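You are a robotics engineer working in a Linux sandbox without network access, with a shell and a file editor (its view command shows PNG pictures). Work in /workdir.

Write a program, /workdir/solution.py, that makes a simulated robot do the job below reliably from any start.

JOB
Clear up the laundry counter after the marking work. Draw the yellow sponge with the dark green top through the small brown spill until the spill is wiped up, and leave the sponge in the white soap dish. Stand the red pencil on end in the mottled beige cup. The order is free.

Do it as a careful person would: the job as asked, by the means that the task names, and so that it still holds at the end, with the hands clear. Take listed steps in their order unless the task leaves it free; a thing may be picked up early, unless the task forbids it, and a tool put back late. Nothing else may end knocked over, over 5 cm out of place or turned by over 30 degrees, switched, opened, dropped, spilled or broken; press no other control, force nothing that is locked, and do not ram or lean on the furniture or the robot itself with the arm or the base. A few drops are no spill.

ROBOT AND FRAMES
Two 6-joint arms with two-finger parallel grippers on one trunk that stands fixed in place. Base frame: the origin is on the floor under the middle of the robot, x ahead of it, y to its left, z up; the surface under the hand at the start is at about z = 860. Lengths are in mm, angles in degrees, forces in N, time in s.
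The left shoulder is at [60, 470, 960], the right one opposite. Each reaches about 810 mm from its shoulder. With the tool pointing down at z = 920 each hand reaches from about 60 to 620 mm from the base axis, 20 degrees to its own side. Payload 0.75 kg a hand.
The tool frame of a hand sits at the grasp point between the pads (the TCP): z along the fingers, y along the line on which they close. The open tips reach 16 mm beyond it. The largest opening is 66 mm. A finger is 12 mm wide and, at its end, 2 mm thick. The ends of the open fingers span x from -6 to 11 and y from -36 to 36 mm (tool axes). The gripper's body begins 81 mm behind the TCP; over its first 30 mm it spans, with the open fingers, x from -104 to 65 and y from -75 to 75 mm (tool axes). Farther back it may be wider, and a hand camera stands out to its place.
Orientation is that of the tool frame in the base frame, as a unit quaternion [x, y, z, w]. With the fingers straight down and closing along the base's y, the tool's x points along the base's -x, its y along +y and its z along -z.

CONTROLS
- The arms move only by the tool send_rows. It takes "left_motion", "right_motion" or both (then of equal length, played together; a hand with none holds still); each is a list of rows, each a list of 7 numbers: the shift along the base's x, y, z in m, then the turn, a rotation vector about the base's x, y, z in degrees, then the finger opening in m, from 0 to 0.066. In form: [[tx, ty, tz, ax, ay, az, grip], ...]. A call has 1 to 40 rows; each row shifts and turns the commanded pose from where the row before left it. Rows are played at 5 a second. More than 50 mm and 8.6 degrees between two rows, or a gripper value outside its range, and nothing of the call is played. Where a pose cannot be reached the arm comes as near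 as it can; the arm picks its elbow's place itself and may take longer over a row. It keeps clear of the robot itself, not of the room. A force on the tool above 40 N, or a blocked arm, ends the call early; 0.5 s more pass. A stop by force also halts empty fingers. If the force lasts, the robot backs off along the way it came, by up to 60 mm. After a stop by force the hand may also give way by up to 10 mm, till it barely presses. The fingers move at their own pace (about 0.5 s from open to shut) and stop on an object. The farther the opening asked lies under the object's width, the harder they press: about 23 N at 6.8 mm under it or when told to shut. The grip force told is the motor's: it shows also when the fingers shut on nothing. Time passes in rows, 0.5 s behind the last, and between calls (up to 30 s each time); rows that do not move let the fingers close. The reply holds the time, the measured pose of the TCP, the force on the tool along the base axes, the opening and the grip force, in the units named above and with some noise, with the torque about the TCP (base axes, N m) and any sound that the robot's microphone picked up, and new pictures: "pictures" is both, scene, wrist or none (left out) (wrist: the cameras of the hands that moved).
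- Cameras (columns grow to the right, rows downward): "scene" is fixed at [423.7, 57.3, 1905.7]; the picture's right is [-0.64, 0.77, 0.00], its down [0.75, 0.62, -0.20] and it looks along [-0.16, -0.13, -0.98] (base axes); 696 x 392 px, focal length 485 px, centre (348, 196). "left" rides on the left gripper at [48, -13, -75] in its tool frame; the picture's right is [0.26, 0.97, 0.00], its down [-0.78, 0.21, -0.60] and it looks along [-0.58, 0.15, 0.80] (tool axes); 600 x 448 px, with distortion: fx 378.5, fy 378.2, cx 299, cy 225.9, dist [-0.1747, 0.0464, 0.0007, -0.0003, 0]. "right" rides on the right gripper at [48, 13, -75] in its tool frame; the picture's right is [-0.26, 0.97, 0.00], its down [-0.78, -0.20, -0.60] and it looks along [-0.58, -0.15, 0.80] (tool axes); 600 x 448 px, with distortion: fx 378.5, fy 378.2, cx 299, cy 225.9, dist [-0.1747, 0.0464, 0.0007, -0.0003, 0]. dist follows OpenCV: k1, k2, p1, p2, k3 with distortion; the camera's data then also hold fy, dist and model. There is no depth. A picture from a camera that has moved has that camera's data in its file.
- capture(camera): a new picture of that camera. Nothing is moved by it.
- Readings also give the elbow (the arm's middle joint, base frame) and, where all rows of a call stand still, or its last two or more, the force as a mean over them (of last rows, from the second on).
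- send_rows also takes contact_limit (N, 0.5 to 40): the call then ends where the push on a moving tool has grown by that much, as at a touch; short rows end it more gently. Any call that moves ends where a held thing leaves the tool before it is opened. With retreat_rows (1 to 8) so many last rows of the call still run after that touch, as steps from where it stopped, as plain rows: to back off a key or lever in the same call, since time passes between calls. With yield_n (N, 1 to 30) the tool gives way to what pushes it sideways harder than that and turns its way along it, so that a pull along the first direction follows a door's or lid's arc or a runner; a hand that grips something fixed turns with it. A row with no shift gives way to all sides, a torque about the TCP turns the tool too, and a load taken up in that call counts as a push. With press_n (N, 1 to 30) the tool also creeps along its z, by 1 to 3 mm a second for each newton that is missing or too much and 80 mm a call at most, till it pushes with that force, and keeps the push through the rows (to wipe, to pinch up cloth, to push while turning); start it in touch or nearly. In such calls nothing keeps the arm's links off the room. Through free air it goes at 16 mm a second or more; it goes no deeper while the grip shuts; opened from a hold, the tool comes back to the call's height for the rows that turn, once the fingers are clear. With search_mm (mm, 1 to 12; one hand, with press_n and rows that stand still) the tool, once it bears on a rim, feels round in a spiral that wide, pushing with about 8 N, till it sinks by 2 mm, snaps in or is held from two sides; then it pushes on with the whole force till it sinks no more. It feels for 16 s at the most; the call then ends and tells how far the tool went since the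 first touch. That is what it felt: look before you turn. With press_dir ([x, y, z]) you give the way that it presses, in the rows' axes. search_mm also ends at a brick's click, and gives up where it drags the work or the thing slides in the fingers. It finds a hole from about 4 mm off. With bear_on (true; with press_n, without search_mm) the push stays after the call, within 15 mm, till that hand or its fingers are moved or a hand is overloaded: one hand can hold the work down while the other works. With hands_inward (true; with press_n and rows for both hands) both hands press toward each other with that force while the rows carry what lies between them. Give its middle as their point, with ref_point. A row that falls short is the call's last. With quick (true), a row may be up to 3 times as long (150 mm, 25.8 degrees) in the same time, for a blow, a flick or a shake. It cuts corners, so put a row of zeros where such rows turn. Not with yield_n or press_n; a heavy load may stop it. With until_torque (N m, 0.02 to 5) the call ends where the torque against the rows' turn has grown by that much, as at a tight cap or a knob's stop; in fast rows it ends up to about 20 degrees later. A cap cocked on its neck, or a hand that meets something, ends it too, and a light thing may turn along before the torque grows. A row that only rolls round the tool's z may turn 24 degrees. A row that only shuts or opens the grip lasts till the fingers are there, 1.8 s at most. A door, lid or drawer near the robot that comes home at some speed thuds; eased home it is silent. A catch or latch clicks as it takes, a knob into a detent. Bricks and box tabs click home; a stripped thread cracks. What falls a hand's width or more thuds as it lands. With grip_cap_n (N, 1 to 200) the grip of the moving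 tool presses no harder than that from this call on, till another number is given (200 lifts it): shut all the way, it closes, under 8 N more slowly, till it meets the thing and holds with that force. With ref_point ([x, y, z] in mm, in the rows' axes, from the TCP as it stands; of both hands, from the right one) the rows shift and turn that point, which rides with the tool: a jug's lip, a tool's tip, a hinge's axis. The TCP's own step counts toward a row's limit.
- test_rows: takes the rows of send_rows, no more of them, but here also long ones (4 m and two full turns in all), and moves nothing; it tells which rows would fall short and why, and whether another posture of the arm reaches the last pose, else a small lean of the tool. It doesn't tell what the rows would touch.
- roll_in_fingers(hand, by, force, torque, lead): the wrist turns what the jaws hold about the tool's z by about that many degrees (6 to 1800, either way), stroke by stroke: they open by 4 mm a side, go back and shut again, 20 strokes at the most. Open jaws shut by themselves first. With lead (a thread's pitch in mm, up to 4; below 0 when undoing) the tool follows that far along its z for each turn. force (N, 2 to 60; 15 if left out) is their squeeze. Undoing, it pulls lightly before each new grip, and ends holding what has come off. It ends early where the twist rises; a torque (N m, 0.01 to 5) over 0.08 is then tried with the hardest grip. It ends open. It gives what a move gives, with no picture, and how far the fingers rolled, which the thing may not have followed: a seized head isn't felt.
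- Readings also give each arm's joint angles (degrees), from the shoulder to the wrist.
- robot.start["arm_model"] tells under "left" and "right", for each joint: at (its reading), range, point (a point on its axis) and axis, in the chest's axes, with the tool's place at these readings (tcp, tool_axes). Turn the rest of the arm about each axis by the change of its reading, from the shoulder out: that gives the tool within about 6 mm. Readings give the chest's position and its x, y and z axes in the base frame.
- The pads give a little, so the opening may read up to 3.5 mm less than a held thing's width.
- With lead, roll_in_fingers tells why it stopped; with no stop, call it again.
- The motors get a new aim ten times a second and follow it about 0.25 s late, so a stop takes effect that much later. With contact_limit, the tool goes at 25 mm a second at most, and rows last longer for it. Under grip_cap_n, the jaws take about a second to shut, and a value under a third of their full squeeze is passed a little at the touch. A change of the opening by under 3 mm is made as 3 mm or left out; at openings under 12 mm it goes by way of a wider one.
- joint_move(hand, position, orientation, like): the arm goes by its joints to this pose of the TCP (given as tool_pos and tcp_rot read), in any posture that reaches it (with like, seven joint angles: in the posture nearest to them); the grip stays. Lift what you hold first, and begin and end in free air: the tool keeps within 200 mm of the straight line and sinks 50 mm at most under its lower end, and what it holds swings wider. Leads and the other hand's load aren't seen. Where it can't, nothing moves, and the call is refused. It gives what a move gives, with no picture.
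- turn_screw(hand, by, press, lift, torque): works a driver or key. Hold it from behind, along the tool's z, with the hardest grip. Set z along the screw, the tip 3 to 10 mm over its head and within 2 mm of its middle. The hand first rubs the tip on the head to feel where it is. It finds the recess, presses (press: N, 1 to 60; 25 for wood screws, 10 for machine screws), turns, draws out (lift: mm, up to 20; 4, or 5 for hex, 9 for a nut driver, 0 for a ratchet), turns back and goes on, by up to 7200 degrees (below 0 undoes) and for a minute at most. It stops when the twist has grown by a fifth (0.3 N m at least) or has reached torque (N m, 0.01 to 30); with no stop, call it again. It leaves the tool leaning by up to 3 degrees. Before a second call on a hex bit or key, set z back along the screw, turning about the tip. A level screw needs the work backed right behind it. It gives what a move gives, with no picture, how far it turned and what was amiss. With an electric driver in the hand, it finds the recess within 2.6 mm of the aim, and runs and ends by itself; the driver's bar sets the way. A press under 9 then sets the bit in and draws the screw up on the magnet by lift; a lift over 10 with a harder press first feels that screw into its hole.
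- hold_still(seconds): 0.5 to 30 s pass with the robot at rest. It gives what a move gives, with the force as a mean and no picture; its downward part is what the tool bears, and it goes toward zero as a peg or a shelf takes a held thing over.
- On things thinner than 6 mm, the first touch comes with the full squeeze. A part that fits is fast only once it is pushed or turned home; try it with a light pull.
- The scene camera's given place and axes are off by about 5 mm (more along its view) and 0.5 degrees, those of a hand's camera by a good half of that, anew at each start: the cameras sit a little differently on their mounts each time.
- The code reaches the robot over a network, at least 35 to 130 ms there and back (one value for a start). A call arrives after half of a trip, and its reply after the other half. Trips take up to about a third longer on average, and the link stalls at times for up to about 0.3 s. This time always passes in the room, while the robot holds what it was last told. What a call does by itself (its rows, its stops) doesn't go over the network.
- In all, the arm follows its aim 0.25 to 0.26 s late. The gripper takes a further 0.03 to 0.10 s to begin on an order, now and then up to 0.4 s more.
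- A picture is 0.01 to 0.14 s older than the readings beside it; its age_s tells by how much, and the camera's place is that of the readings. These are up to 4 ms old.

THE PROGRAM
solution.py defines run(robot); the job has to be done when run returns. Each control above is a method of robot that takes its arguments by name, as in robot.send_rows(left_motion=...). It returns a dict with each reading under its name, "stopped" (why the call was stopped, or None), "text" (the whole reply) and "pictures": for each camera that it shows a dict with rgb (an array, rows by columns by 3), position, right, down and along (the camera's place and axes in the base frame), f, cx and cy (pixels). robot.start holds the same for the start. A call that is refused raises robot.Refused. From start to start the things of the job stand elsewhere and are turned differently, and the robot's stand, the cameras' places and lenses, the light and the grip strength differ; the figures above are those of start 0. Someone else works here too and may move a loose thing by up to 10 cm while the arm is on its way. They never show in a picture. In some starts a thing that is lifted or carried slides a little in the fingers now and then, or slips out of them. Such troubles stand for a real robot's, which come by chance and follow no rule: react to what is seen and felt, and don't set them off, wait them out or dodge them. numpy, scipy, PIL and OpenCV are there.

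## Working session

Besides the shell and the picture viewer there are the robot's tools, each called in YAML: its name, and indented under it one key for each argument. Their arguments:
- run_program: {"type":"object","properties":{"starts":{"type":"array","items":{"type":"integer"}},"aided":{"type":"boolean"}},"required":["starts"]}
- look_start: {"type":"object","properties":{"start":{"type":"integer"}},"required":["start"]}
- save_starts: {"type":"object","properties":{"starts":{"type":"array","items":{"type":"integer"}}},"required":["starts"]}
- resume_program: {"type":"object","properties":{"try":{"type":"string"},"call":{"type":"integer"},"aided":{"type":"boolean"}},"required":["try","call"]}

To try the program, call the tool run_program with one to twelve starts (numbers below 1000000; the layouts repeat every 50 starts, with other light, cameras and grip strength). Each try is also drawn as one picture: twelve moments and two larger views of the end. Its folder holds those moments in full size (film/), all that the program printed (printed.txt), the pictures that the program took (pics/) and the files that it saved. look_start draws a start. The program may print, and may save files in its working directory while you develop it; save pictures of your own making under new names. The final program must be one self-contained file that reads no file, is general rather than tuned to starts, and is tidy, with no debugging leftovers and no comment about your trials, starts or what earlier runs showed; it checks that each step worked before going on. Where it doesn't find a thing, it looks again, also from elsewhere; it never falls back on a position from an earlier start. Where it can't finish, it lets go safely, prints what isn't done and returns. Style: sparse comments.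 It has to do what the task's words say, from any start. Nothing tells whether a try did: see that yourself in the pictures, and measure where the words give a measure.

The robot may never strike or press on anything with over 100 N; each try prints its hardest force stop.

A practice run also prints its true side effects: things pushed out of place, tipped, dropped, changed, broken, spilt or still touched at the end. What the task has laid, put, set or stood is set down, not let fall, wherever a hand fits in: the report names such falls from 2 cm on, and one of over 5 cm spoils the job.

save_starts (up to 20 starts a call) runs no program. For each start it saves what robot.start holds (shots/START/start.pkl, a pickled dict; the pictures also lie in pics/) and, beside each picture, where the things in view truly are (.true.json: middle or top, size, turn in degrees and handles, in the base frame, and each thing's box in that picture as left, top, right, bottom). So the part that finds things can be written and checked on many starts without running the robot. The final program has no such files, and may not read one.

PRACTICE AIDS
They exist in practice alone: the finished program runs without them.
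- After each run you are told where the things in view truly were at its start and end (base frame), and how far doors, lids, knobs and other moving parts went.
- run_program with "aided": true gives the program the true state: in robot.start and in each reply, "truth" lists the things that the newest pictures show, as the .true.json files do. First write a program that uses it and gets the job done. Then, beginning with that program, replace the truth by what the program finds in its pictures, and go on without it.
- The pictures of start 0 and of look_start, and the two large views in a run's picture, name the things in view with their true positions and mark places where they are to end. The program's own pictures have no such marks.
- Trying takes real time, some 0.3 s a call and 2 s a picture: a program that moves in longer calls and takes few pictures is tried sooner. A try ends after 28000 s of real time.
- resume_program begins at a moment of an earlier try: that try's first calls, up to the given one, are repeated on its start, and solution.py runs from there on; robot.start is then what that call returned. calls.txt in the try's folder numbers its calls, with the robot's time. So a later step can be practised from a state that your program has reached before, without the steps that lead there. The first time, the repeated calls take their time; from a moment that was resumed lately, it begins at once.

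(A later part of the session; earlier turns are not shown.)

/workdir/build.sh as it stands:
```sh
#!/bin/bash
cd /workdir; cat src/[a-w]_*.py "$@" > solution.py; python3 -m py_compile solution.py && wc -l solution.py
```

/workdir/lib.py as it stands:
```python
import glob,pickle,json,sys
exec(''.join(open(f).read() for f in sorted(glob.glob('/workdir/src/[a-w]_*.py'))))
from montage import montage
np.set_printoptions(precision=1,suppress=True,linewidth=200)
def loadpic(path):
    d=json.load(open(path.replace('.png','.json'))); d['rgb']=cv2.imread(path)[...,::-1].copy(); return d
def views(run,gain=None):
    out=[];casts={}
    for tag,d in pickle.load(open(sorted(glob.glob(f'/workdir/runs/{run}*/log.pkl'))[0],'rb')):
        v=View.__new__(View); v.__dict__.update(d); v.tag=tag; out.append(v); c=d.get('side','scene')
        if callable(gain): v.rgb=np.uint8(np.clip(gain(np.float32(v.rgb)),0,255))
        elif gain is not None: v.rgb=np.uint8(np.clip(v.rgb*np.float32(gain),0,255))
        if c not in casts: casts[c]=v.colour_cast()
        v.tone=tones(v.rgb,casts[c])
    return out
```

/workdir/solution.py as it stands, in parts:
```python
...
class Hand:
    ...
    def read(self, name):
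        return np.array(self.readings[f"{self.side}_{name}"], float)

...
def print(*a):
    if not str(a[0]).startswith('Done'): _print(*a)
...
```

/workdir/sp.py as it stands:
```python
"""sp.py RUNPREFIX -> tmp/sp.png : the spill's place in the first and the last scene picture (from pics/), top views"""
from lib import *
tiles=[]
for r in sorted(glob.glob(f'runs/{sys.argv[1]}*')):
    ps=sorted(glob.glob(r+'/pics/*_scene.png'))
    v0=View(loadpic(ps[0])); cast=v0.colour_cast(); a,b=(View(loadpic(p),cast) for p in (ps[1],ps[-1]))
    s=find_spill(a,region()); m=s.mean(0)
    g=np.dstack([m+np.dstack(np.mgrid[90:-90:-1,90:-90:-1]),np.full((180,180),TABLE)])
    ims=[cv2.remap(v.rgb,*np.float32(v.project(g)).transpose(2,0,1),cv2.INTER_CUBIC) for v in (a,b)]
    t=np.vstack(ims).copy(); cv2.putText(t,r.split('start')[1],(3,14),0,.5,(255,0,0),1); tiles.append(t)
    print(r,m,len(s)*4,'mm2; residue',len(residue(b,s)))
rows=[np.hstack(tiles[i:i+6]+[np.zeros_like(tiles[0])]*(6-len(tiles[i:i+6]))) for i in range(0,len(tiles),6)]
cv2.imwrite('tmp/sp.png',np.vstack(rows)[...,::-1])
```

```bash
cd /workdir && cp -r src tmp/src_051
cat src/h_pencil.py; python sp.py 049; python sp.py 047 >/dev/null; cp tmp/sp.png tmp/sp047.png; python sp.py 049 > /dev/null
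```

```text
PINCH, GRIP_AT = 30.0, 40.0  # the opening round the pencil, and how far from its middle it is held
HANG = PENCIL_HALF + GRIP_AT
HOVER, BOTTOM = 32.0, CUP_FLOOR + 2 - CUP_TOP  # heights of its lower end over the cup's rim
PAD = np.array([3.0, 0.0, TIP - PENCIL_RADIUS])


class Standing:
    """The left hand takes the pencil near one end and swings it upright; the right one watches it go in."""
    task = "standing the pencil in the cup"

    def __init__(self, counter):
        self.counter, self.hand, self.watcher = counter, counter.left, counter.right
        self.held = self.taken_from = None
        self.stood = False

    def grasp_cost(self, pos, rot):
        """A fingertip that goes down beyond the counter's edge would catch on it."""
        hand, (yaw, pitch) = self.hand, yaw_pitch(rot)
        gap = self.counter.gap(hull(pos, rot, PINCH), ("pencil",))
        tips = pos + fingers(PINCH) @ rot.T
        beyond = self.counter.front + 14 - tips[tips[:, 2] < TABLE + 2, 0].min()
        return (2 * max(0, 20 - gap) + 2 * max(0, beyond) + 60 * abs(rot[2, 1]) + 0.3 * abs(pitch + 5)
                + 0.04 * abs(wrap(yaw - hand.outward(pos))) + 0.04 * abs(wrap(yaw - yaw_pitch(hand.rot)[0])))

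    def grasp(self, pencil, turns=(0, 180)):
        """The best pose with the fingertips on the counter and the pencil's long end under the camera."""
        hand, options = self.hand, []
        for yaw in np.add(pencil.yaw, turns):
            spot = at(pencil.xy, TABLE + PENCIL_RADIUS) + GRIP_AT * toward(yaw)
            for pitch in (0, -15):
                for roll in (0, 12, -12):
                    rot = turn(roll * toward(yaw)) @ attitude(yaw, pitch)
                    found = hand.lean_to_reach(spot + 10 * UP - rot @ PAD, rot, spot, 32)
                    if found:
                        rot = found[1][1]
                        pos = spot - rot @ PAD
                        pos[2] += TABLE - (pos + fingers(2 * PENCIL_RADIUS) @ rot.T)[:, 2].min()
                        options.append((self.grasp_cost(pos, rot), (pos, rot)))
        if not options:
            raise Trouble("the pencil is out of reach")
        return min(options, key=first)[1]

    def sight(self):
        hand, guess = self.hand, self.counter.find("pencil")
        pos, rot = self.grasp(guess)
        points = outline_of(guess, (PENCIL_HALF, 15.0, 0.0), (TABLE,))
        view = self.counter.vantage(hand, points, at(guess.xy, TABLE + 110), attitude(yaw_pitch(rot)[0], 0), 30)
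        pencil = find_pencil(view, region(guess.xy, 60))
        if not pencil:
            raise Trouble("the pencil is not where it was")
        self.counter.shift_all(pencil.xy - guess.xy)
        self.counter.things["pencil"] = pencil
        pos, rot = self.grasp(pencil)
        self.counter.travel(hand, *hand.above(pos, rot, 38), ("pencil",))
        pencil = fit_pencil(hand.look(), pencil, yaw_pitch(rot)[0])
        if not pencil:
            raise Trouble("the pencil is not where it was")
        self.counter.things["pencil"] = pencil
        return pencil

    def take(self):
        hand = self.hand
        self.taken_from = self.grasp(self.sight(), [0])
        hand.grip = PINCH
        hand.touch_down(*self.taken_from)
        hand.set_grip(0, 3)
        if not (hand.holds and 6 < hand.width < 12):
            raise Trouble("the fingers missed the pencil")
        self.hold(-toward(yaw_pitch(hand.rot)[0]))
        self.counter.things["pencil"] = None
        hand.go(*hand.above(hand.pos, hand.rot, 25), step=10)

    def hold(self, way):
        """Note the way in which the long end points from the fingers."""
        self.held = way @ self.hand.rot
        self.hand.load = [PAD + np.linspace(HANG - 2 * PENCIL_HALF, HANG, 14)[:, None] * self.held]

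    def let_go(self):
        self.held, self.hand.load = None, []
        self.hand.set_grip(PINCH, 4)

    def put_back(self):
        hand, (pos, rot) = self.hand, self.taken_from
        way = rot @ self.held
        rot = turn(np.degrees(np.arcsin(-way[2])) * toward(heading(way) - 90)) @ rot
        self.counter.travel(hand, *hand.above(pos, rot, 30))
        hand.go(pos - 3 * UP, rot, step=6)
        self.let_go()

    def upright(self, rim, yaw, slant, heights):
        """Poses with the pencil's end at heights over the rim, on a slanting line through the middle of the cup."""
        rot = attitude(yaw, 90 - slant - np.degrees(np.arctan2(self.held[2], self.held[0])))
        way = rot @ self.held
        return [(rim - 40 * UP + way * ((z + 40) / way[2] - HANG) - rot @ PAD, rot) for z in heights]

    def approach(self, rim):
        """The heading and slant with which the pencil goes into the cup."""
        hand, options = self.hand, []
        for swing, slant in itertools.product(range(-80, 81, 10), (0, 6, 12, 18)):
            yaw = hand.outward(rim) + swing
            poses = self.upright(rim, yaw, slant, (HOVER + 15, 0, BOTTOM))
            postures = [hand.posture(*pose) for pose in poses]
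            if min(map(hand.kin.margin, postures)) > 8 and all(hand.reaches(*pose) for pose in poses):
                points = hull(*poses[-1], PINCH)
                gap = min(self.counter.gap(points, ("cup",)), points[:, 2].min() - TABLE)
                bend, twist = min(joints[4] for joints in postures), max(abs(joints[3]) for joints in postures)
                cost = (0.5 * slant + max(0, yaw_pitch(poses[0][1])[1] - 86) + 2 * max(0, 35 - gap) + max(0, 35 - bend)
                        + 0.1 * (abs(swing) + twist) + 0.3 * max(0, 90 - wrap(self.watcher.outward(rim) - yaw)))
                options.append((cost, yaw, slant))
        if not options:
            raise Trouble("the cup is out of reach")
        return min(options)[1:]

    def posts(self, cup):
        """Two poses from which the watching hand sees the cup and the pencil over it."""
        watcher, busy = self.watcher, hull(self.hand.pos, self.hand.rot, PINCH)
        busy, aim, options = np.vstack([busy, busy - 100 * UP]), at(cup.xy, CUP_TOP + 25), []
        for swing in range(-40, 41, 10):
            yaw = watcher.outward(cup.xy) + swing
            for distance, pitch in itertools.product(range(300, 560, 20), (22, 30, 38)):
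                rot = attitude(yaw, pitch)
                pos = aim - distance * rot @ watcher.eye_rot[:, 2] - rot @ watcher.eye_pos
                if watcher.reaches(pos, rot):
                    points = hull(pos, rot, OPEN)
                    apart = np.linalg.norm(points[::3, None] - busy[::3], axis=2).min()
                    if apart > 70 and self.counter.gap(points) > 30:
                        hidden = max(0, 65 - abs(wrap(yaw - yaw_pitch(self.hand.rot)[0])))
                        options.append((distance + 2 * pitch + 10 * hidden + 0.3 * abs(swing), swing, (pos, rot)))
                        break
        pairs = [(a[0] + b[0], [a[2], b[2]]) for a in options for b in options if b[1] - a[1] >= 30]
        if not pairs:
            raise Trouble("there is no place to look from")
        return min(pairs, key=first)[1]

    def watch(self, post):
        """The watching hand's view from a post, and the cup in it."""
        self.counter.travel(self.watcher, *post)
        view, guess = self.watcher.look(), self.counter.things["cup"]
        cup = fit_cup(view, guess)
        if not cup or np.linalg.norm(cup.xy - guess.xy) > 45:
            raise Trouble("the cup is not where it was")
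        return view, cup

    def line_up(self):
        """Bring the pencil over the cup; the way in, and the cup as the watching hand sees it."""
        hand, counter, cup = self.hand, self.counter, self.counter.find("cup")
        rim = at(cup.xy, CUP_TOP)
        yaw, slant = self.approach(rim)
        counter.travel(hand, *self.upright(rim, yaw, slant, [HOVER])[0])
        posts = self.posts(cup)
        for _ in range(4):
            sights = [self.watch(post) for post in posts]
            seen = hanging_pencil([seen_from(view, cup.centre, cup.rot) for view, cup in sights])
            if not hand.holds:
                raise Trouble("the pencil left the fingers")
            if seen:
                end, way = seen
                self.hold(way)
                rim = hand.pos + hand.rot @ PAD + HANG * way - end
                over, *way_in = self.upright(rim, yaw, slant, (HOVER, 12, BOTTOM))
                aside, askew = np.linalg.norm((over[0] - hand.pos)[:2]), np.linalg.norm(turn_of(over[1] @ hand.rot.T))
                hand.play(hand.line([(hand.pos + max(0, 15 - end[2]) * UP, hand.rot), over], 12))
                if aside < 24 and askew < 9:
                    return way_in, sights[-1][1]
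        raise Trouble("the pencil could not be lined up with the cup")

    def run(self):
        hand = self.hand
        if not hand.load:
            self.take()
        (mouth, bottom), cup = self.line_up()
        hand.settle(*mouth, tolerance=2.5, tries=3)
        if hand.go(*bottom, step=7) or not pencil_in_cup(self.watcher.look(), cup):
            hand.go(*hand.above(*mouth, 25), step=12)
            raise Trouble("the pencil did not go into the cup")
        hand.settle(*bottom, tolerance=2.5, tries=2)
        self.let_go()
        hand.go(*hand.above(hand.pos - 55 * toward(yaw_pitch(hand.rot)[0]), hand.rot, 25), step=10)
        self.stood = pencil_in_cup(self.watcher.look(), cup)

    def done(self):
        pencil, cup = self.counter.things["pencil"], self.counter.find("cup")
        lying = pencil and pencil.score > 0.7 and (not self.taken_from or np.linalg.norm(pencil.xy - cup.xy) > 80)
        if self.hand.load or lying:
            self.stood = False
        elif not self.stood:
            self.stood = pencil_in_cup(*self.watch(self.posts(cup)[1]))
            self.counter.park(self.watcher)
        return self.stood

    def recover(self):
        if not (self.hand.load and self.hand.holds):
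            self.let_go()
            self.counter.withdraw(self.hand)

    def give_up(self):
        if self.hand.load and self.hand.holds:
            self.put_back()
        self.recover()
runs/049_start100 [476.6 -91.3] 2280 mm2; residue 570
runs/049_start102 [480.7  64.2] 2120 mm2; residue 0
runs/049_start103 [477.8  18.5] 2372 mm2; residue 0
runs/049_start105 [527.1  13.7] 2384 mm2; residue 0
runs/049_start106 [499.2  68.2] 1684 mm2; residue 0
runs/049_start108 [478.5  29.9] 2148 mm2; residue 0
runs/049_start109 [482.5  70.7] 2352 mm2; residue 0
runs/049_start110 [477.7  21.8] 2204 mm2; residue 0
runs/049_start111 [528.   13.1] 2488 mm2; residue 0
runs/049_start137 [530.9  85. ] 2156 mm2; residue 0
runs/049_start182 [539.9  72.6] 2372 mm2; residue 0
runs/049_start89 [524.   21.1] 2124 mm2; residue 0
```

run_program:
  starts: [104,112,113,114,115,117,118,119,120,121,122,123]

```text
start 104: the program ran to its end; ended at 197 s after 105 calls; force stops 0; side effects: none; picture: runs/052_start104/film.png
truly, at the start (base frame, mm): sponge middle [373.0, -117.0, 876.0]; soap dish middle [583.0, -133.0, 868.0], turned -62.0 degrees; eye pencil middle [306.0, 59.0, 864.0], turned -161.0 degrees; brush cup middle [329.0, 229.0, 905.0], turned 91.0 degrees; ultrasonic cleaner start button middle [521.0, 320.0, 909.0], slid to -0.0 (shut 0.0, open 4.0); ultrasonic cleaner lid middle [608.0, 360.0, 984.0], turned to -0.0 degrees (shut 0.0, open 105.0); ultrasonic cleaner middle [592.0, 360.0, 920.0], turned -90.0 degrees; battery charger middle [650.0, 100.0, 875.0], turned -90.0 degrees; green wiping cloth middle [412.0, -422.0, 863.0], its own corners [[313.0, -318.0, 863.0], [307.0, -516.0, 863.0], [506.0, -522.0, 864.0], [512.0, -325.0,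 865.0]], 100% lying open
truly, at the end (base frame, mm): sponge middle [582.0, -131.0, 880.0]; soap dish middle [583.0, -133.0, 868.0], turned -62.0 degrees; eye pencil middle [328.0, 221.0, 923.0], turned -166.0 degrees; brush cup middle [329.0, 229.0, 905.0], turned 91.0 degrees; mixing cup middle [420.0, 600.0, 903.0], turned -90.0 degrees; green wiping cloth middle [412.0, -422.0, 863.0], its own corners [[313.0, -318.0, 863.0], [307.0, -516.0, 863.0], [506.0, -522.0, 864.0], [512.0, -325.0, 865.0]], 100% lying open; ultrasonic cleaner start button middle [521.0, 320.0, 909.0], slid to -0.0 (shut 0.0, open 4.0); towel warmer door middle [577.0, -661.0, 1059.0], turned to 0.0 degrees (shut 0.0, open 110.0); ultrasonic cleaner lid middle [608.0, 360.0, 984.0], turned to -0.0 degrees (shut 0.0, open 105.0); ultrasonic cleaner middle [592.0, 360.0, 920.0], turned -90.0 degrees
truly, parts that move: ultrasonic cleaner start button slides from 0 (shut) to 4 (open) mm: -0 at the start, -0 to -0 on the way, -0 at the end; ultrasonic cleaner lid turns from 0 (shut) to 105 (open) degrees: -0 at the start, -0 to -0 on the way, -0 at the end; towel warmer door turns from 0 (shut) to 110 (open) degrees: 0 at the start, 0 to 0 on the way, 0 at the end; hand vacuum power button slides from 0 (shut) to 2 (open) mm: -0 at the start, -0 to -0 on the way, -0 at the end; battery charger spring contact slides from 0 (shut) to 4 (open) mm: -0 at the start, -0 to -0 on the way, -0 at the end; travel wash tube flip top turns from 0 (shut) to 150 (open) degrees: -0 at the start, -0 to -0 on the way, -0 at the end
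calls 105

start 112: the program ran to its end; ended at 207 s after 111 calls; force stops 0; side effects: none; picture: runs/052_start112/film.png
truly, at the start (base frame, mm): sponge middle [378.0, -141.0, 876.0]; soap dish middle [595.0, -360.0, 868.0], turned -141.0 degrees; eye pencil middle [353.0, 46.0, 864.0], turned 22.0 degrees; brush cup middle [367.0, 225.0, 905.0], turned -106.0 degrees; ultrasonic cleaner start button middle [521.0, 270.0, 909.0], slid to -0.0 (shut 0.0, open 4.0); green wiping cloth middle [412.0, -472.0, 863.0], its own corners [[313.0, -368.0, 863.0], [307.0, -566.0, 863.0], [506.0, -572.0, 864.0], [512.0, -375.0, 865.0]], 100% lying open; ultrasonic cleaner lid middle [608.0, 310.0, 984.0], turned to -0.0 degrees (shut 0.0, open 105.0)
truly, at the end (base frame, mm): sponge middle [593.0, -360.0, 880.0]; soap dish middle [595.0, -360.0, 868.0], turned -141.0 degrees; eye pencil middle [363.0, 206.0, 931.0], turned -7.0 degrees; brush cup middle [367.0, 225.0, 905.0], turned -106.0 degrees; mixing cup middle [420.0, 550.0, 903.0], turned -90.0 degrees; green wiping cloth middle [412.0, -472.0, 863.0], its own corners [[313.0, -368.0, 863.0], [307.0, -566.0, 863.0], [506.0, -572.0, 864.0], [512.0, -375.0, 865.0]], 100% lying open; ultrasonic cleaner start button middle [521.0, 270.0, 909.0], slid to -0.0 (shut 0.0, open 4.0); towel warmer door middle [577.0, -711.0, 1059.0], turned to 0.0 degrees (shut 0.0, open 110.0); ultrasonic cleaner lid middle [608.0, 310.0, 984.0], turned to -0.0 degrees (shut 0.0, open 105.0)
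truly, parts that move: ultrasonic cleaner start button slides from 0 (shut) to 4 (open) mm: -0 at the start, -0 to -0 on the way, -0 at the end; ultrasonic cleaner lid turns from 0 (shut) to 105 (open) degrees: -0 at the start, -0 to -0 on the way, -0 at the end; towel warmer door turns from 0 (shut) to 110 (open) degrees: 0 at the start, 0 to 0 on the way, 0 at the end; hand vacuum power button slides from 0 (shut) to 2 (open) mm: -0 at the start, -0 to -0 on the way, -0 at the end; battery charger spring contact slides from 0 (shut) to 4 (open) mm: -0 at the start, -0 to -0 on the way, -0 at the end; laundry chest top drawer slides from 0 (shut) to 420 (open) mm: 0 at the start, 0 to 0 on the way, 0 at the end
calls 111

start 113: the program ran to its end; ended at 203 s after 104 calls; force stops 0; side effects: none; picture: runs/052_start113/film.png
truly, at the start (base frame, mm): sponge middle [342.0, -104.0, 876.0]; soap dish middle [482.0, -234.0, 868.0], turned 142.0 degrees; eye pencil middle [343.0, 38.0, 864.0], turned -119.0 degrees; brush cup middle [536.0, 199.0, 905.0], turned 1.0 degrees; ultrasonic cleaner start button middle [521.0, 320.0, 909.0], slid to -0.0 (shut 0.0, open 4.0); green wiping cloth middle [412.0, -422.0, 863.0], its own corners [[313.0, -318.0, 863.0], [307.0, -516.0, 863.0], [506.0, -522.0, 864.0], [512.0, -325.0, 865.0]], 100% lying open; ultrasonic cleaner lid middle [608.0, 360.0, 984.0], turned to -0.0 degrees (shut 0.0, open 105.0)
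truly, at the end (base frame, mm): sponge middle [483.0, -234.0, 880.0]; soap dish middle [482.0, -234.0, 868.0], turned 143.0 degrees; eye pencil middle [542.0, 195.0, 923.0], turned -119.0 degrees; brush cup middle [536.0, 199.0, 905.0], turned 1.0 degrees; mixing cup middle [420.0, 600.0, 903.0], turned -90.0 degrees; green wiping cloth middle [412.0, -422.0, 863.0], its own corners [[313.0, -318.0, 863.0], [307.0, -516.0, 863.0], [506.0, -522.0, 864.0], [512.0, -325.0, 865.0]], 100% lying open; ultrasonic cleaner start button middle [521.0, 320.0, 909.0], slid to -0.0 (shut 0.0, open 4.0); towel warmer door middle [577.0, -661.0, 1059.0], turned to 0.0 degrees (shut 0.0, open 110.0); ultrasonic cleaner lid middle [608.0, 360.0, 984.0], turned to -0.0 degrees (shut 0.0, open 105.0)
truly, parts that move: ultrasonic cleaner start button slides from 0 (shut) to 4 (open) mm: -0 at the start, -0 to -0 on the way, -0 at the end; ultrasonic cleaner lid turns from 0 (shut) to 105 (open) degrees: -0 at the start, -0 to -0 on the way, -0 at the end; towel warmer door turns from 0 (shut) to 110 (open) degrees: 0 at the start, 0 to 0 on the way, 0 at the end; battery charger spring contact slides from 0 (shut) to 4 (open) mm: -0 at the start, -0 to -0 on the way, -0 at the end; cleaning cupboard right door turns from 0 (shut) to 100 (open) degrees: 0 at the start, 0 to 0 on the way, 0 at the end; hand vacuum power button slides from 0 (shut) to 2 (open) mm: -0 at the start, -0 to -0 on the way, -0 at the end; travel wash tube flip top turns from 0 (shut) to 150 (open) degrees: -0 at the start, -0 to -0 on the way, -0 at the end
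calls 104

start 114: the program ran to its end; ended at 198 s after 103 calls; force stops 0; side effects: none; picture: runs/052_start114/film.png
truly, at the start (base frame, mm): sponge middle [335.0, -81.0, 876.0]; soap dish middle [464.0, -96.0, 868.0], turned -10.0 degrees; eye pencil middle [344.0, 193.0, 864.0], turned -61.0 degrees; brush cup middle [505.0, 179.0, 905.0], turned -130.0 degrees; ultrasonic cleaner start button middle [521.0, 320.0, 909.0], slid to -0.0 (shut 0.0, open 4.0); ultrasonic cleaner lid middle [608.0, 360.0, 984.0], turned to -0.0 degrees (shut 0.0, open 105.0); ultrasonic cleaner middle [592.0, 360.0, 920.0], turned -90.0 degrees; battery charger middle [650.0, 100.0, 875.0], turned -90.0 degrees; green wiping cloth middle [412.0, -422.0, 863.0], its own corners [[313.0, -318.0, 863.0], [307.0, -516.0, 863.0], [506.0, -522.0, 864.0], [512.0, -325.0, 865.0]], 100% lying open
truly, at the end (base frame, mm): sponge middle [462.0, -97.0, 880.0]; soap dish middle [463.0, -97.0, 868.0], turned -11.0 degrees; eye pencil middle [512.0, 180.0, 923.0], turned -148.0 degrees; brush cup middle [505.0, 179.0, 905.0], turned -130.0 degrees; mixing cup middle [420.0, 600.0, 903.0], turned -90.0 degrees; green wiping cloth middle [412.0, -422.0, 863.0], its own corners [[313.0, -318.0, 863.0], [307.0, -516.0, 863.0], [506.0, -522.0, 864.0], [512.0, -325.0, 865.0]], 100% lying open; ultrasonic cleaner start button middle [521.0, 320.0, 909.0], slid to -0.0 (shut 0.0, open 4.0); towel warmer door middle [577.0, -661.0, 1059.0], turned to 0.0 degrees (shut 0.0, open 110.0); ultrasonic cleaner lid middle [608.0, 360.0, 984.0], turned to -0.0 degrees (shut 0.0, open 105.0)
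truly, parts that move: ultrasonic cleaner start button slides from 0 (shut) to 4 (open) mm: -0 at the start, -0 to -0 on the way, -0 at the end; ultrasonic cleaner lid turns from 0 (shut) to 105 (open) degrees: -0 at the start, -0 to -0 on the way, -0 at the end; towel warmer door turns from 0 (shut) to 110 (open) degrees: 0 at the start, 0 to 0 on the way, 0 at the end; battery charger spring contact slides from 0 (shut) to 4 (open) mm: -0 at the start, -0 to -0 on the way, -0 at the end; hand vacuum power button slides from 0 (shut) to 2 (open) mm: -0 at the start, -0 to -0 on the way, -0 at the end
calls 103

start 115: the program ran to its end; ended at 256 s after 138 calls; force stops 0; side effects: none; picture: runs/052_start115/film.png
truly, at the start (base frame, mm): sponge middle [309.0, -44.0, 876.0]; soap dish middle [610.0, -244.0, 868.0], turned -95.0 degrees; eye pencil middle [435.0, 128.0, 864.0], turned -125.0 degrees; brush cup middle [329.0, 255.0, 905.0], turned -91.0 degrees; ultrasonic cleaner start button middle [521.0, 320.0, 909.0], slid to -0.0 (shut 0.0, open 4.0)
truly, at the end (base frame, mm): sponge middle [613.0, -243.0, 880.0]; soap dish middle [610.0, -244.0, 868.0], turned -95.0 degrees; eye pencil middle [326.0, 248.0, 923.0], turned -102.0 degrees; brush cup middle [329.0, 255.0, 905.0], turned -91.0 degrees; mixing cup middle [420.0, 600.0, 903.0], turned -90.0 degrees; green wiping cloth middle [412.0, -422.0, 863.0], its own corners [[313.0, -318.0, 863.0], [307.0, -516.0, 863.0], [506.0, -522.0, 864.0], [512.0, -325.0, 865.0]], 100% lying open; ultrasonic cleaner start button middle [521.0, 320.0, 909.0], slid to -0.0 (shut 0.0, open 4.0); towel warmer door middle [577.0, -661.0, 1059.0], turned to 0.0 degrees (shut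 0.0, open 110.0); ultrasonic cleaner lid middle [608.0, 360.0, 984.0], turned to -0.0 degrees (shut 0.0, open 105.0); ultrasonic cleaner middle [592.0, 360.0, 920.0], turned -90.0 degrees
truly, parts that move: ultrasonic cleaner start button slides from 0 (shut) to 4 (open) mm: -0 at the start, -0 to -0 on the way, -0 at the end; ultrasonic cleaner lid turns from 0 (shut) to 105 (open) degrees: -0 at the start, -0 to -0 on the way, -0 at the end; towel warmer door turns from 0 (shut) to 110 (open) degrees: 0 at the start, 0 to 0 on the way, 0 at the end; battery charger spring contact slides from 0 (shut) to 4 (open) mm: -0 at the start, -0 to -0 on the way, -0 at the end; hand vacuum power button slides from 0 (shut) to 2 (open) mm: -0 at the start, -0 to -0 on the way, -0 at the end
Trouble: the dish is not where it was.
calls 138

start 117: the program ran to its end; ended at 218 s after 109 calls; force stops 0; side effects: none; picture: runs/052_start117/film.png
truly, at the start (base frame, mm): sponge middle [339.0, -193.0, 876.0]; soap dish middle [544.0, -196.0, 868.0], turned -171.0 degrees; eye pencil middle [353.0, 98.0, 864.0], turned 135.0 degrees; brush cup middle [512.0, 216.0, 905.0], turned 40.0 degrees; ultrasonic cleaner start button middle [521.0, 320.0, 909.0], slid to -0.0 (shut 0.0, open 4.0); ultrasonic cleaner lid middle [608.0, 360.0, 984.0], turned to -0.0 degrees (shut 0.0, open 105.0); green wiping cloth middle [412.0, -422.0, 863.0], its own corners [[313.0, -318.0, 863.0], [307.0, -516.0, 863.0], [506.0, -522.0, 864.0], [512.0, -325.0, 865.0]], 100% lying open
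truly, at the end (base frame, mm): sponge middle [544.0, -197.0, 880.0]; soap dish middle [544.0, -196.0, 868.0], turned -171.0 degrees; eye pencil middle [520.0, 212.0, 923.0], turned -88.0 degrees; brush cup middle [512.0, 216.0, 905.0], turned 40.0 degrees; mixing cup middle [420.0, 600.0, 903.0], turned -90.0 degrees; green wiping cloth middle [412.0, -422.0, 863.0], its own corners [[313.0, -318.0, 863.0], [307.0, -516.0, 863.0], [506.0, -522.0, 864.0], [512.0, -325.0, 865.0]], 100% lying open; ultrasonic cleaner start button middle [521.0, 320.0, 909.0], slid to -0.0 (shut 0.0, open 4.0); towel warmer door middle [577.0, -661.0, 1059.0], turned to 0.0 degrees (shut 0.0, open 110.0); ultrasonic cleaner lid middle [608.0, 360.0, 984.0], turned to -0.0 degrees (shut 0.0, open 105.0)
truly, parts that move: ultrasonic cleaner start button slides from 0 (shut) to 4 (open) mm: -0 at the start, -0 to -0 on the way, -0 at the end; ultrasonic cleaner lid turns from 0 (shut) to 105 (open) degrees: -0 at the start, -0 to -0 on the way, -0 at the end; towel warmer door turns from 0 (shut) to 110 (open) degrees: 0 at the start, 0 to 0 on the way, 0 at the end; battery charger spring contact slides from 0 (shut) to 4 (open) mm: -0 at the start, -0 to -0 on the way, -0 at the end; hand vacuum power button slides from 0 (shut) to 2 (open) mm: -0 at the start, -0 to -0 on the way, -0 at the end
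  * nudge
calls 109

start 118: the program ran to its end; ended at 218 s after 114 calls; force stops 0; side effects: none; picture: runs/052_start118/film.png
truly, at the start (base frame, mm): sponge middle [348.0, -151.0, 876.0]; soap dish middle [515.0, -280.0, 868.0], turned -125.0 degrees; eye pencil middle [343.0, 79.0, 864.0], turned -60.0 degrees; brush cup middle [478.0, 100.0, 905.0], turned -43.0 degrees; ultrasonic cleaner start button middle [521.0, 270.0, 909.0], slid to -0.0 (shut 0.0, open 4.0); ultrasonic cleaner lid middle [608.0, 310.0, 984.0], turned to -0.0 degrees (shut 0.0, open 105.0)
truly, at the end (base frame, mm): sponge middle [565.0, -257.0, 880.0]; soap dish middle [568.0, -256.0, 868.0], turned -127.0 degrees; eye pencil middle [486.0, 83.0, 930.0], turned 27.0 degrees; brush cup middle [478.0, 100.0, 905.0], turned -43.0 degrees; green wiping cloth middle [412.0, -472.0, 863.0], its own corners [[313.0, -368.0, 863.0], [307.0, -566.0, 863.0], [506.0, -572.0, 864.0], [512.0, -375.0, 865.0]], 100% lying open; ultrasonic cleaner start button middle [521.0, 270.0, 909.0], slid to -0.0 (shut 0.0, open 4.0); towel warmer door middle [577.0, -711.0, 1059.0], turned to 0.0 degrees (shut 0.0, open 110.0); ultrasonic cleaner lid middle [608.0, 310.0, 984.0], turned to -0.0 degrees (shut 0.0, open 105.0)
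truly, parts that move: ultrasonic cleaner start button slides from 0 (shut) to 4 (open) mm: -0 at the start, -0 to -0 on the way, -0 at the end; ultrasonic cleaner lid turns from 0 (shut) to 105 (open) degrees: -0 at the start, -0 to -0 on the way, -0 at the end; towel warmer door turns from 0 (shut) to 110 (open) degrees: 0 at the start, 0 to 0 on the way, 0 at the end; hand vacuum power button slides from 0 (shut) to 2 (open) mm: -0 at the start, -0 to -0 on the way, -0 at the end; cleaning cupboard right door turns from 0 (shut) to 100 (open) degrees: 0 at the start, 0 to 0 on the way, 0 at the end; battery charger spring contact slides from 0 (shut) to 4 (open) mm: -0 at the start, -0 to -0 on the way, -0 at the end
Trouble: the dish is not where it was.
calls 114

start 119: the program ran to its end; ended at 223 s after 118 calls; force stops 0; side effects: none; picture: runs/052_start119/film.png
truly, at the start (base frame, mm): sponge middle [413.0, -89.0, 876.0]; soap dish middle [557.0, -218.0, 868.0], turned 16.0 degrees; eye pencil middle [532.0, 156.0, 864.0], turned 10.0 degrees; brush cup middle [342.0, 279.0, 905.0], turned 73.0 degrees; ultrasonic cleaner start button middle [521.0, 320.0, 909.0], slid to -0.0 (shut 0.0, open 4.0); ultrasonic cleaner lid middle [608.0, 360.0, 984.0], turned to -0.0 degrees (shut 0.0, open 105.0); ultrasonic cleaner middle [592.0, 360.0, 920.0], turned -90.0 degrees; battery charger middle [650.0, 100.0, 875.0], turned -90.0 degrees
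truly, at the end (base frame, mm): sponge middle [632.0, -207.0, 880.0]; soap dish middle [630.0, -210.0, 868.0], turned 16.0 degrees; eye pencil middle [342.0, 278.0, 933.0], turned 20.0 degrees; brush cup middle [342.0, 279.0, 905.0], turned 73.0 degrees; mixing cup middle [420.0, 600.0, 903.0], turned -90.0 degrees; green wiping cloth middle [412.0, -422.0, 863.0], its own corners [[313.0, -318.0, 863.0], [307.0, -516.0, 863.0], [506.0, -522.0, 864.0], [512.0, -325.0, 865.0]], 100% lying open; ultrasonic cleaner start button middle [521.0, 320.0, 909.0], slid to -0.0 (shut 0.0, open 4.0); towel warmer door middle [577.0, -661.0, 1059.0], turned to 0.0 degrees (shut 0.0, open 110.0); ultrasonic cleaner lid middle [608.0, 360.0, 984.0], turned to -0.0 degrees (shut 0.0, open 105.0); ultrasonic cleaner middle [592.0, 360.0, 920.0], turned -90.0 degrees
truly, parts that move: ultrasonic cleaner start button slides from 0 (shut) to 4 (open) mm: -0 at the start, -0 to -0 on the way, -0 at the end; ultrasonic cleaner lid turns from 0 (shut) to 105 (open) degrees: -0 at the start, -0 to -0 on the way, -0 at the end; towel warmer door turns from 0 (shut) to 110 (open) degrees: 0 at the start, 0 to 0 on the way, 0 at the end; hand vacuum power button slides from 0 (shut) to 2 (open) mm: -0 at the start, -0 to -0 on the way, -0 at the end; battery charger spring contact slides from 0 (shut) to 4 (open) mm: -0 at the start, -0 to -0 on the way, -0 at the end; laundry chest top drawer slides from 0 (shut) to 420 (open) mm: 0 at the start, 0 to 0 on the way, 0 at the end
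Trouble: the dish is not where it was.
calls 118

start 120: the program ran to its end; ended at 212 s after 105 calls; force stops 0; side effects: none; picture: runs/052_start120/film.png
truly, at the start (base frame, mm): sponge middle [328.0, -136.0, 876.0]; soap dish middle [608.0, -174.0, 868.0], turned 172.0 degrees; eye pencil middle [324.0, 142.0, 864.0], turned 15.0 degrees; brush cup middle [421.0, 257.0, 905.0], turned -51.0 degrees; ultrasonic cleaner start button middle [521.0, 270.0, 909.0], slid to -0.0 (shut 0.0, open 4.0); ultrasonic cleaner lid middle [608.0, 310.0, 984.0], turned to -0.0 degrees (shut 0.0, open 105.0); ultrasonic cleaner middle [592.0, 310.0, 920.0], turned -90.0 degrees
truly, at the end (base frame, mm): sponge middle [609.0, -173.0, 880.0]; soap dish middle [608.0, -174.0, 868.0], turned 172.0 degrees; eye pencil middle [422.0, 247.0, 925.0], turned 2.0 degrees; brush cup middle [421.0, 257.0, 905.0], turned -51.0 degrees; green wiping cloth middle [412.0, -472.0, 863.0], its own corners [[313.0, -368.0, 863.0], [307.0, -566.0, 863.0], [506.0, -572.0, 864.0], [512.0, -375.0, 865.0]], 100% lying open; ultrasonic cleaner start button middle [521.0, 270.0, 909.0], slid to -0.0 (shut 0.0, open 4.0); towel warmer door middle [577.0, -711.0, 1059.0], turned to 0.0 degrees (shut 0.0, open 110.0); ultrasonic cleaner lid middle [608.0, 310.0, 984.0], turned to -0.0 degrees (shut 0.0, open 105.0)
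truly, parts that move: ultrasonic cleaner start button slides from 0 (shut) to 4 (open) mm: -0 at the start, -0 to -0 on the way, -0 at the end; ultrasonic cleaner lid turns from 0 (shut) to 105 (open) degrees: -0 at the start, -0 to -0 on the way, -0 at the end; towel warmer door turns from 0 (shut) to 110 (open) degrees: 0 at the start, 0 to 0 on the way, 0 at the end; hand vacuum power button slides from 0 (shut) to 2 (open) mm: -0 at the start, -0 to -0 on the way, -0 at the end; battery charger spring contact slides from 0 (shut) to 4 (open) mm: -0 at the start, -0 to -0 on the way, -0 at the end; sensor soap dispenser switch turns from -11 (shut) to 11 (open) degrees: -11 at the start, -11 to -11 on the way, -11 at the end; glass cleaner spray trigger turns from 0 (shut) to 24 (open) degrees: -0 at the start, -0 to -0 on the way, -0 at the end
calls 105

start 121: the program ran to its end; ended at 194 s after 100 calls; force stops 0; side effects: none; picture: runs/052_start121/film.png
truly, at the start (base frame, mm): sponge middle [470.0, -88.0, 876.0]; soap dish middle [458.0, -229.0, 868.0], turned 12.0 degrees; eye pencil middle [338.0, 115.0, 864.0], turned -3.0 degrees; brush cup middle [382.0, 306.0, 905.0], turned 96.0 degrees; ultrasonic cleaner start button middle [521.0, 320.0, 909.0], slid to -0.0 (shut 0.0, open 4.0); green wiping cloth middle [412.0, -422.0, 863.0], its own corners [[313.0, -318.0, 863.0], [307.0, -516.0, 863.0], [506.0, -522.0, 864.0], [512.0, -325.0, 865.0]], 100% lying open; ultrasonic cleaner lid middle [608.0, 360.0, 984.0], turned to -0.0 degrees (shut 0.0, open 105.0)
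truly, at the end (base frame, mm): sponge middle [457.0, -230.0, 880.0]; soap dish middle [458.0, -229.0, 868.0], turned 12.0 degrees; eye pencil middle [388.0, 288.0, 930.0], turned 24.0 degrees; brush cup middle [382.0, 306.0, 905.0], turned 96.0 degrees; mixing cup middle [420.0, 600.0, 903.0], turned -90.0 degrees; green wiping cloth middle [412.0, -422.0, 863.0], its own corners [[313.0, -318.0, 863.0], [307.0, -516.0, 863.0], [506.0, -522.0, 864.0], [512.0, -325.0, 865.0]], 100% lying open; ultrasonic cleaner start button middle [521.0, 320.0, 909.0], slid to -0.0 (shut 0.0, open 4.0); towel warmer door middle [577.0, -661.0, 1059.0], turned to 0.0 degrees (shut 0.0, open 110.0); ultrasonic cleaner lid middle [608.0, 360.0, 984.0], turned to -0.0 degrees (shut 0.0, open 105.0); ultrasonic cleaner middle [592.0, 360.0, 920.0], turned -90.0 degrees
truly, parts that move: ultrasonic cleaner start button slides from 0 (shut) to 4 (open) mm: -0 at the start, -0 to -0 on the way, -0 at the end; ultrasonic cleaner lid turns from 0 (shut) to 105 (open) degrees: -0 at the start, -0 to -0 on the way, -0 at the end; towel warmer door turns from 0 (shut) to 110 (open) degrees: 0 at the start, 0 to 0 on the way, 0 at the end; battery charger spring contact slides from 0 (shut) to 4 (open) mm: -0 at the start, -0 to -0 on the way, -0 at the end; hand vacuum power button slides from 0 (shut) to 2 (open) mm: -0 at the start, -0 to -0 on the way, -0 at the end; sensor soap dispenser switch turns from -11 (shut) to 11 (open) degrees: -11 at the start, -11 to -11 on the way, -11 at the end
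calls 100

start 122: the program ran to its end; ended at 213 s after 108 calls; force stops 0; side effects: none; picture: runs/052_start122/film.png
truly, at the start (base frame, mm): sponge middle [325.0, -98.0, 876.0]; soap dish middle [557.0, -127.0, 868.0], turned 105.0 degrees; eye pencil middle [376.0, 151.0, 864.0], turned -74.0 degrees; brush cup middle [378.0, 280.0, 905.0], turned 128.0 degrees; ultrasonic cleaner start button middle [521.0, 370.0, 909.0], slid to -0.0 (shut 0.0, open 4.0); ultrasonic cleaner lid middle [608.0, 410.0, 984.0], turned to -0.0 degrees (shut 0.0, open 105.0); green wiping cloth middle [412.0, -372.0, 863.0], its own corners [[313.0, -268.0, 863.0], [307.0, -466.0, 863.0], [506.0, -472.0, 864.0], [512.0, -275.0, 865.0]], 100% lying open; ultrasonic cleaner middle [592.0, 410.0, 920.0], turned -90.0 degrees; battery charger middle [650.0, 150.0, 875.0], turned -90.0 degrees
truly, at the end (base frame, mm): sponge middle [558.0, -128.0, 880.0]; soap dish middle [557.0, -127.0, 868.0], turned 105.0 degrees; eye pencil middle [381.0, 260.0, 931.0], turned 8.0 degrees; brush cup middle [378.0, 280.0, 905.0], turned 128.0 degrees; mixing cup middle [420.0, 650.0, 903.0], turned -90.0 degrees; green wiping cloth middle [412.0, -372.0, 863.0], its own corners [[313.0, -268.0, 863.0], [307.0, -466.0, 863.0], [506.0, -472.0, 864.0], [512.0, -275.0, 865.0]], 100% lying open; ultrasonic cleaner start button middle [521.0, 370.0, 909.0], slid to -0.0 (shut 0.0, open 4.0); towel warmer door middle [577.0, -611.0, 1059.0], turned to 0.0 degrees (shut 0.0, open 110.0); ultrasonic cleaner lid middle [608.0, 410.0, 984.0], turned to -0.0 degrees (shut 0.0, open 105.0); ultrasonic cleaner middle [592.0, 410.0, 920.0], turned -90.0 degrees
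truly, parts that move: ultrasonic cleaner start button slides from 0 (shut) to 4 (open) mm: -0 at the start, -0 to -0 on the way, -0 at the end; ultrasonic cleaner lid turns from 0 (shut) to 105 (open) degrees: -0 at the start, -0 to -0 on the way, -0 at the end; towel warmer door turns from 0 (shut) to 110 (open) degrees: 0 at the start, 0 to 0 on the way, 0 at the end; battery charger spring contact slides from 0 (shut) to 4 (open) mm: -0 at the start, -0 to -0 on the way, -0 at the end; cleaning cupboard right door turns from 0 (shut) to 100 (open) degrees: 0 at the start, 0 to 0 on the way, 0 at the end; hand vacuum power button slides from 0 (shut) to 2 (open) mm: -0 at the start, -0 to -0 on the way, -0 at the end
calls 108

start 123: the program ran to its end; ended at 252 s after 135 calls; force stops 0; side effects: none; picture: runs/052_start123/film.png
truly, at the start (base frame, mm): sponge middle [404.0, -159.0, 876.0]; soap dish middle [541.0, -176.0, 868.0], turned -92.0 degrees; eye pencil middle [329.0, 156.0, 864.0], turned 124.0 degrees; brush cup middle [385.0, 288.0, 905.0], turned 140.0 degrees; ultrasonic cleaner start button middle [521.0, 370.0, 909.0], slid to -0.0 (shut 0.0, open 4.0); green wiping cloth middle [412.0, -372.0, 863.0], its own corners [[313.0, -268.0, 863.0], [307.0, -466.0, 863.0], [506.0, -472.0, 864.0], [512.0, -275.0, 865.0]], 100% lying open
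truly, at the end (base frame, mm): sponge middle [544.0, -174.0, 880.0]; soap dish middle [541.0, -176.0, 868.0], turned -92.0 degrees; eye pencil middle [388.0, 269.0, 931.0], turned -3.0 degrees; brush cup middle [385.0, 288.0, 905.0], turned 140.0 degrees; green wiping cloth middle [412.0, -372.0, 863.0], its own corners [[313.0, -268.0, 863.0], [307.0, -466.0, 863.0], [506.0, -472.0, 864.0], [512.0, -275.0, 865.0]], 100% lying open; ultrasonic cleaner start button middle [521.0, 370.0, 909.0], slid to -0.0 (shut 0.0, open 4.0); towel warmer door middle [577.0, -611.0, 1059.0], turned to 0.0 degrees (shut 0.0, open 110.0); ultrasonic cleaner lid middle [608.0, 410.0, 984.0], turned to -0.0 degrees (shut 0.0, open 105.0); ultrasonic cleaner middle [592.0, 410.0, 920.0], turned -90.0 degrees
truly, parts that move: ultrasonic cleaner start button slides from 0 (shut) to 4 (open) mm: -0 at the start, -0 to -0 on the way, -0 at the end; ultrasonic cleaner lid turns from 0 (shut) to 105 (open) degrees: -0 at the start, -0 to -0 on the way, -0 at the end; towel warmer door turns from 0 (shut) to 110 (open) degrees: 0 at the start, 0 to 0 on the way, 0 at the end; hand vacuum power button slides from 0 (shut) to 2 (open) mm: -0 at the start, -0 to -0 on the way, -0 at the end; battery charger spring contact slides from 0 (shut) to 4 (open) mm: -0 at the start, -0 to -0 on the way, -0 at the end; cleaning cupboard right door turns from 0 (shut) to 100 (open) degrees: 0 at the start, 0 to 0 on the way, 0 at the end
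Trouble: the sponge left the fingers.
  * nudge
calls 135
```

```bash
cd /workdir; python sp.py 052; grep -v "^     fit\|^     close" runs/052_start123/notes.txt | sed -n 9,60p; echo; grep -n -B6 -A3 TROUBLE runs/052_start115/notes.txt
```

```text
runs/052_start104 [493.1  22.8] 2260 mm2; residue 0
runs/052_start112 [475.6 -24.3] 2348 mm2; residue 0
runs/052_start113 [478.3  21.5] 2160 mm2; residue 0
runs/052_start114 [467.7  18.7] 2368 mm2; residue 0
runs/052_start115 [475.4  26.9] 2020 mm2; residue 0
runs/052_start117 [482.   18.9] 2004 mm2; residue 0
runs/052_start118 [487.2 -16.2] 2452 mm2; residue 0
runs/052_start119 [490.5  15. ] 2152 mm2; residue 0
runs/052_start120 [479.7 -29.8] 2360 mm2; residue 0
runs/052_start121 [484.3   9.2] 2332 mm2; residue 0
runs/052_start122 [471.6  65.4] 2284 mm2; residue 0
runs/052_start123 [489.8  69.1] 2268 mm2; residue 0
>> Wiping done call 12
   done -> False
>> Wiping run call 12
>> Sponge take call 12
8 call 14 sight/glance/vantage right [ 356.1 -195.1  971.1] [30. 11.] 66.0 0.0
9 call 16 g/take/sight right [ 408.1 -169.4  932.2] [26. 40.] 66.0 0.0
10 call 26 take/measure/look right [ 406.2 -167.1  919.4] [27. 40.] 43.5 4.4
11 call 31 run/measure/look right [529.2  31.3 923.1] [52. 39.] 43.5 5.2
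12 call 36 run/measure/look right [532.8  39.7 926.5] [52. 43.] 43.5 4.8
>> Sponge put_back call 36
>> Sponge let_go call 39
13 call 42 put_back/g/let_go right [ 407.1 -163.8  938.1] [28. 40.] 65.5 0.1
14 call 44 scene
>> Wiping done call 44
   done -> True
15 call 45 scene
>> Stowing done call 45
   done -> False
>> Stowing run call 45
16 call 47 sight/glance/vantage right [ 548.4 -262.9  970.4] [90. 12.] 65.5 0.1
17 call 49 g/run/sight right [ 543.4 -173.3  923.3] [88. 23.] 65.5 0.1
>> Sponge take call 49
18 call 51 sight/glance/vantage right [ 362.6 -202.3  981.8] [30. 12.] 65.5 0.0
19 call 53 g/take/sight right [ 418.4 -177.4  930.6] [26. 24.] 65.5 0.1
   !! 61 [] stopped in row 2 (right hand): the held thing left the tool; the commanded pose is now the measured one
20 call 62 take/measure/look right [ 418.3 -179.6  926.3] [26. 24.] 51.8 0.1
TROUBLE the sponge left the fingers
>> Sponge recover call 62
21 call 67 scene
>> Stowing done call 67
   done -> False
>> Stowing run call 67
>> Stowing uncover call 67
22 call 69 sight/glance/vantage right [ 551.8 -260.6  967.3] [90. 12.] 65.8 0.1
23 call 71 g/run/sight right [ 539.  -171.2  924.8] [87. 24.] 65.8 0.0
>> Sponge take call 71
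24 call 73 sight/glance/vantage right [ 375.9 -220.9  983.8] [30. 12.] 65.8 0.1
25 call 75 g/take/sight right [ 415.6 -176.1  929.9] [28. 24.] 65.8 0.0
26 call 85 take/measure/look right [ 414.  -173.1  923.6] [29. 24.] 51.0 2.6
27 call 87 run/measure/look right [ 540.3 -166.5  935.8] [86. 24.] 51.0 3.2
28 call 88 scene
>> Stowing land call 88
29 call 90 g/land/look right [ 539.5 -169.7  921.2] [86. 23.] 51.0 3.6
30 call 94 g/land/look right [ 539.2 -169.   905.3] [86. 23.] 51.0 3.2
     pushed_up 0.0 [0. 0. 0.]
>> Sponge let_go call 94
31 call 97 run/g/let_go right [ 543.1 -168.7  948.7] [86. 23.] 66.0 0.1
>> Stowing seat call 97
32 call 99 run/g/seat right [ 552.4 -260.3  971.9] [90. 14.] 66.0 0.1
>> Stowing nudge call 99
33 call 106 run/g/seat right [ 550.7 -260.8  969.1] [89. 14.] 66.0 0.1
34 call 108 scene

43-20 call 60 take/measure/look right [335.8 -39.8 925. ] [-263.   24.] 51.7 3.7
44-     fit_held shift [-1.7  0.5 -1.8] [-0.4 -1.6  0.4] 0.98
45-21 call 62 run/measure/look right [ 610.6 -239.2  934.5] [86. 27.] 51.7 2.9
46-     fit_held shift [-1.6  0.4 -1.8] [-0.6 -1.5 -0. ] 0.95
47-22 call 63 scene
48-23 call 65 scene
49:TROUBLE the dish is not where it was
50->> Sponge recover call 65
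51->> Sponge put_back call 65
52->> Sponge let_go call 68
```

View /workdir/tmp/sp.png

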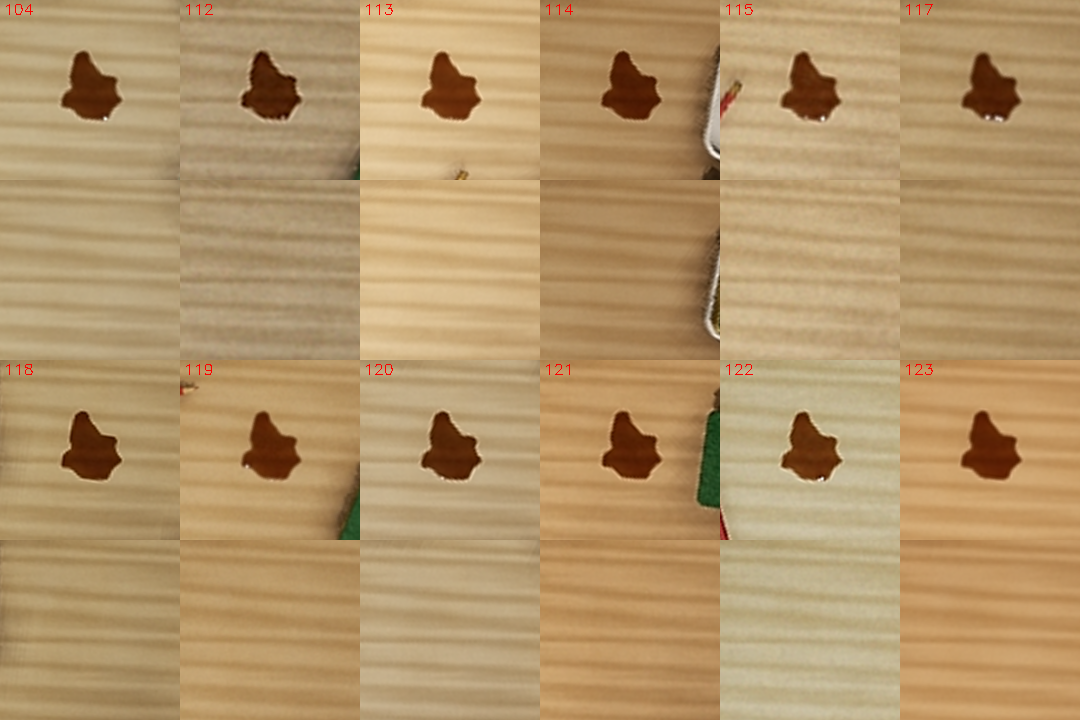

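```bash
cd /workdir && ./build.sh && awk 'length>120{print FILENAME": "FNR}' solution.py; python -m pyflakes solution.py 2>&1 | head; grep -n "open(\|pickle\|truth\|dbg\|print(\|import " solution.py; grep -n "#" solution.py; python - <<'EOF'
import ast,re
s=open('/workdir/solution.py').read(); t=ast.parse(s)
names=set()
for n in ast.walk(t):
    if isinstance(n,(ast.FunctionDef,ast.ClassDef)): names.add(n.name)
for n in t.body:
    if isinstance(n,ast.Assign):
        for x in ast.walk(n):
            if isinstance(x,ast.Name) and isinstance(x.ctx,ast.Store): names.add(x.id)
for n in sorted(names):
    if len(re.findall(r'\b'+n+r'\b',s))<2: print('unused',n)
EOF
```

```text
1920 solution.py
python3.13: No module named pyflakes
2:import copy
3:import itertools
5:import cv2
6:import numpy as np
7:from scipy import ndimage
8:from scipy.optimize import least_squares
9:from scipy.spatial.transform import Rotation
1896:        print(f"Trouble: {trouble}.")
1920:        print(f"{'Done' if done[task] else 'Not done'}: {task}.")
209:SPONGE = (47.5, 32.5, 7.0)  # half length, half width, corner radius
218:    raised = 0.0  # how much higher than usual it reaches
421:ARM, WRIST = 604.0, 200.0  # from the shoulder to the wrist, and from there to the grasp point
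422:STRETCH = 575.0  # in a straighter arm the joints' friction alone may read as an overload
425:SOFTNESS = np.array([0.3, 0.4, 0.15, 1.5, 0.6, 0.0])  # degrees per N m, for each joint
426:FRICTION = np.array([[-0.4, -3.3, -2.1, -0.1, -0.3, 0], [0.4, 1.8, 1.6, 0.1, 0.3, 0]])  # N m
476:        self.tilt, self.lift = np.eye(3), 0.0  # how the hand truly lies against its readings
610:            if stopped:  # soft foam sets that stop off without leaving the fingers
1027:            (190, 290, 16), (190, 170, 16), (170, 60, 18)]  # beyond the counter's edge, to the side, and pitch
1045:        self.glimpsed = np.zeros((3, *GRID.shape[:2]), bool)  # the ground as the hands saw it
1232:PUSH, DRAG = 12.0, 3.0  # how far the first finger pushes the sponge aside, and how far that draws it back
1233:FIRM, LIGHT = (16.0, 44.0), (13.0, 52.0)  # how far the fingertips go under the sponge's top, and their opening
1234:DRAW, SWIVEL = 32.0, 14.0  # how far the dish may be slid and turned
1235:PITCHES = {48: 10.0, 40: 1.0, 32: 0.0, 24: 2.0}  # with their costs: from 48 the camera sees the held sponge edge-on
1542:    seated, draws, glare = False, 0, 250.0  # glare: how much change in the picture is put down to the light
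1690:PINCH, GRIP_AT = 30.0, 40.0  # the opening round the pencil, and how far from its middle it is held
1692:HOVER, BOTTOM = 32.0, CUP_FLOOR + 2 - CUP_TOP  # heights of its lower end over the cup's rim
```

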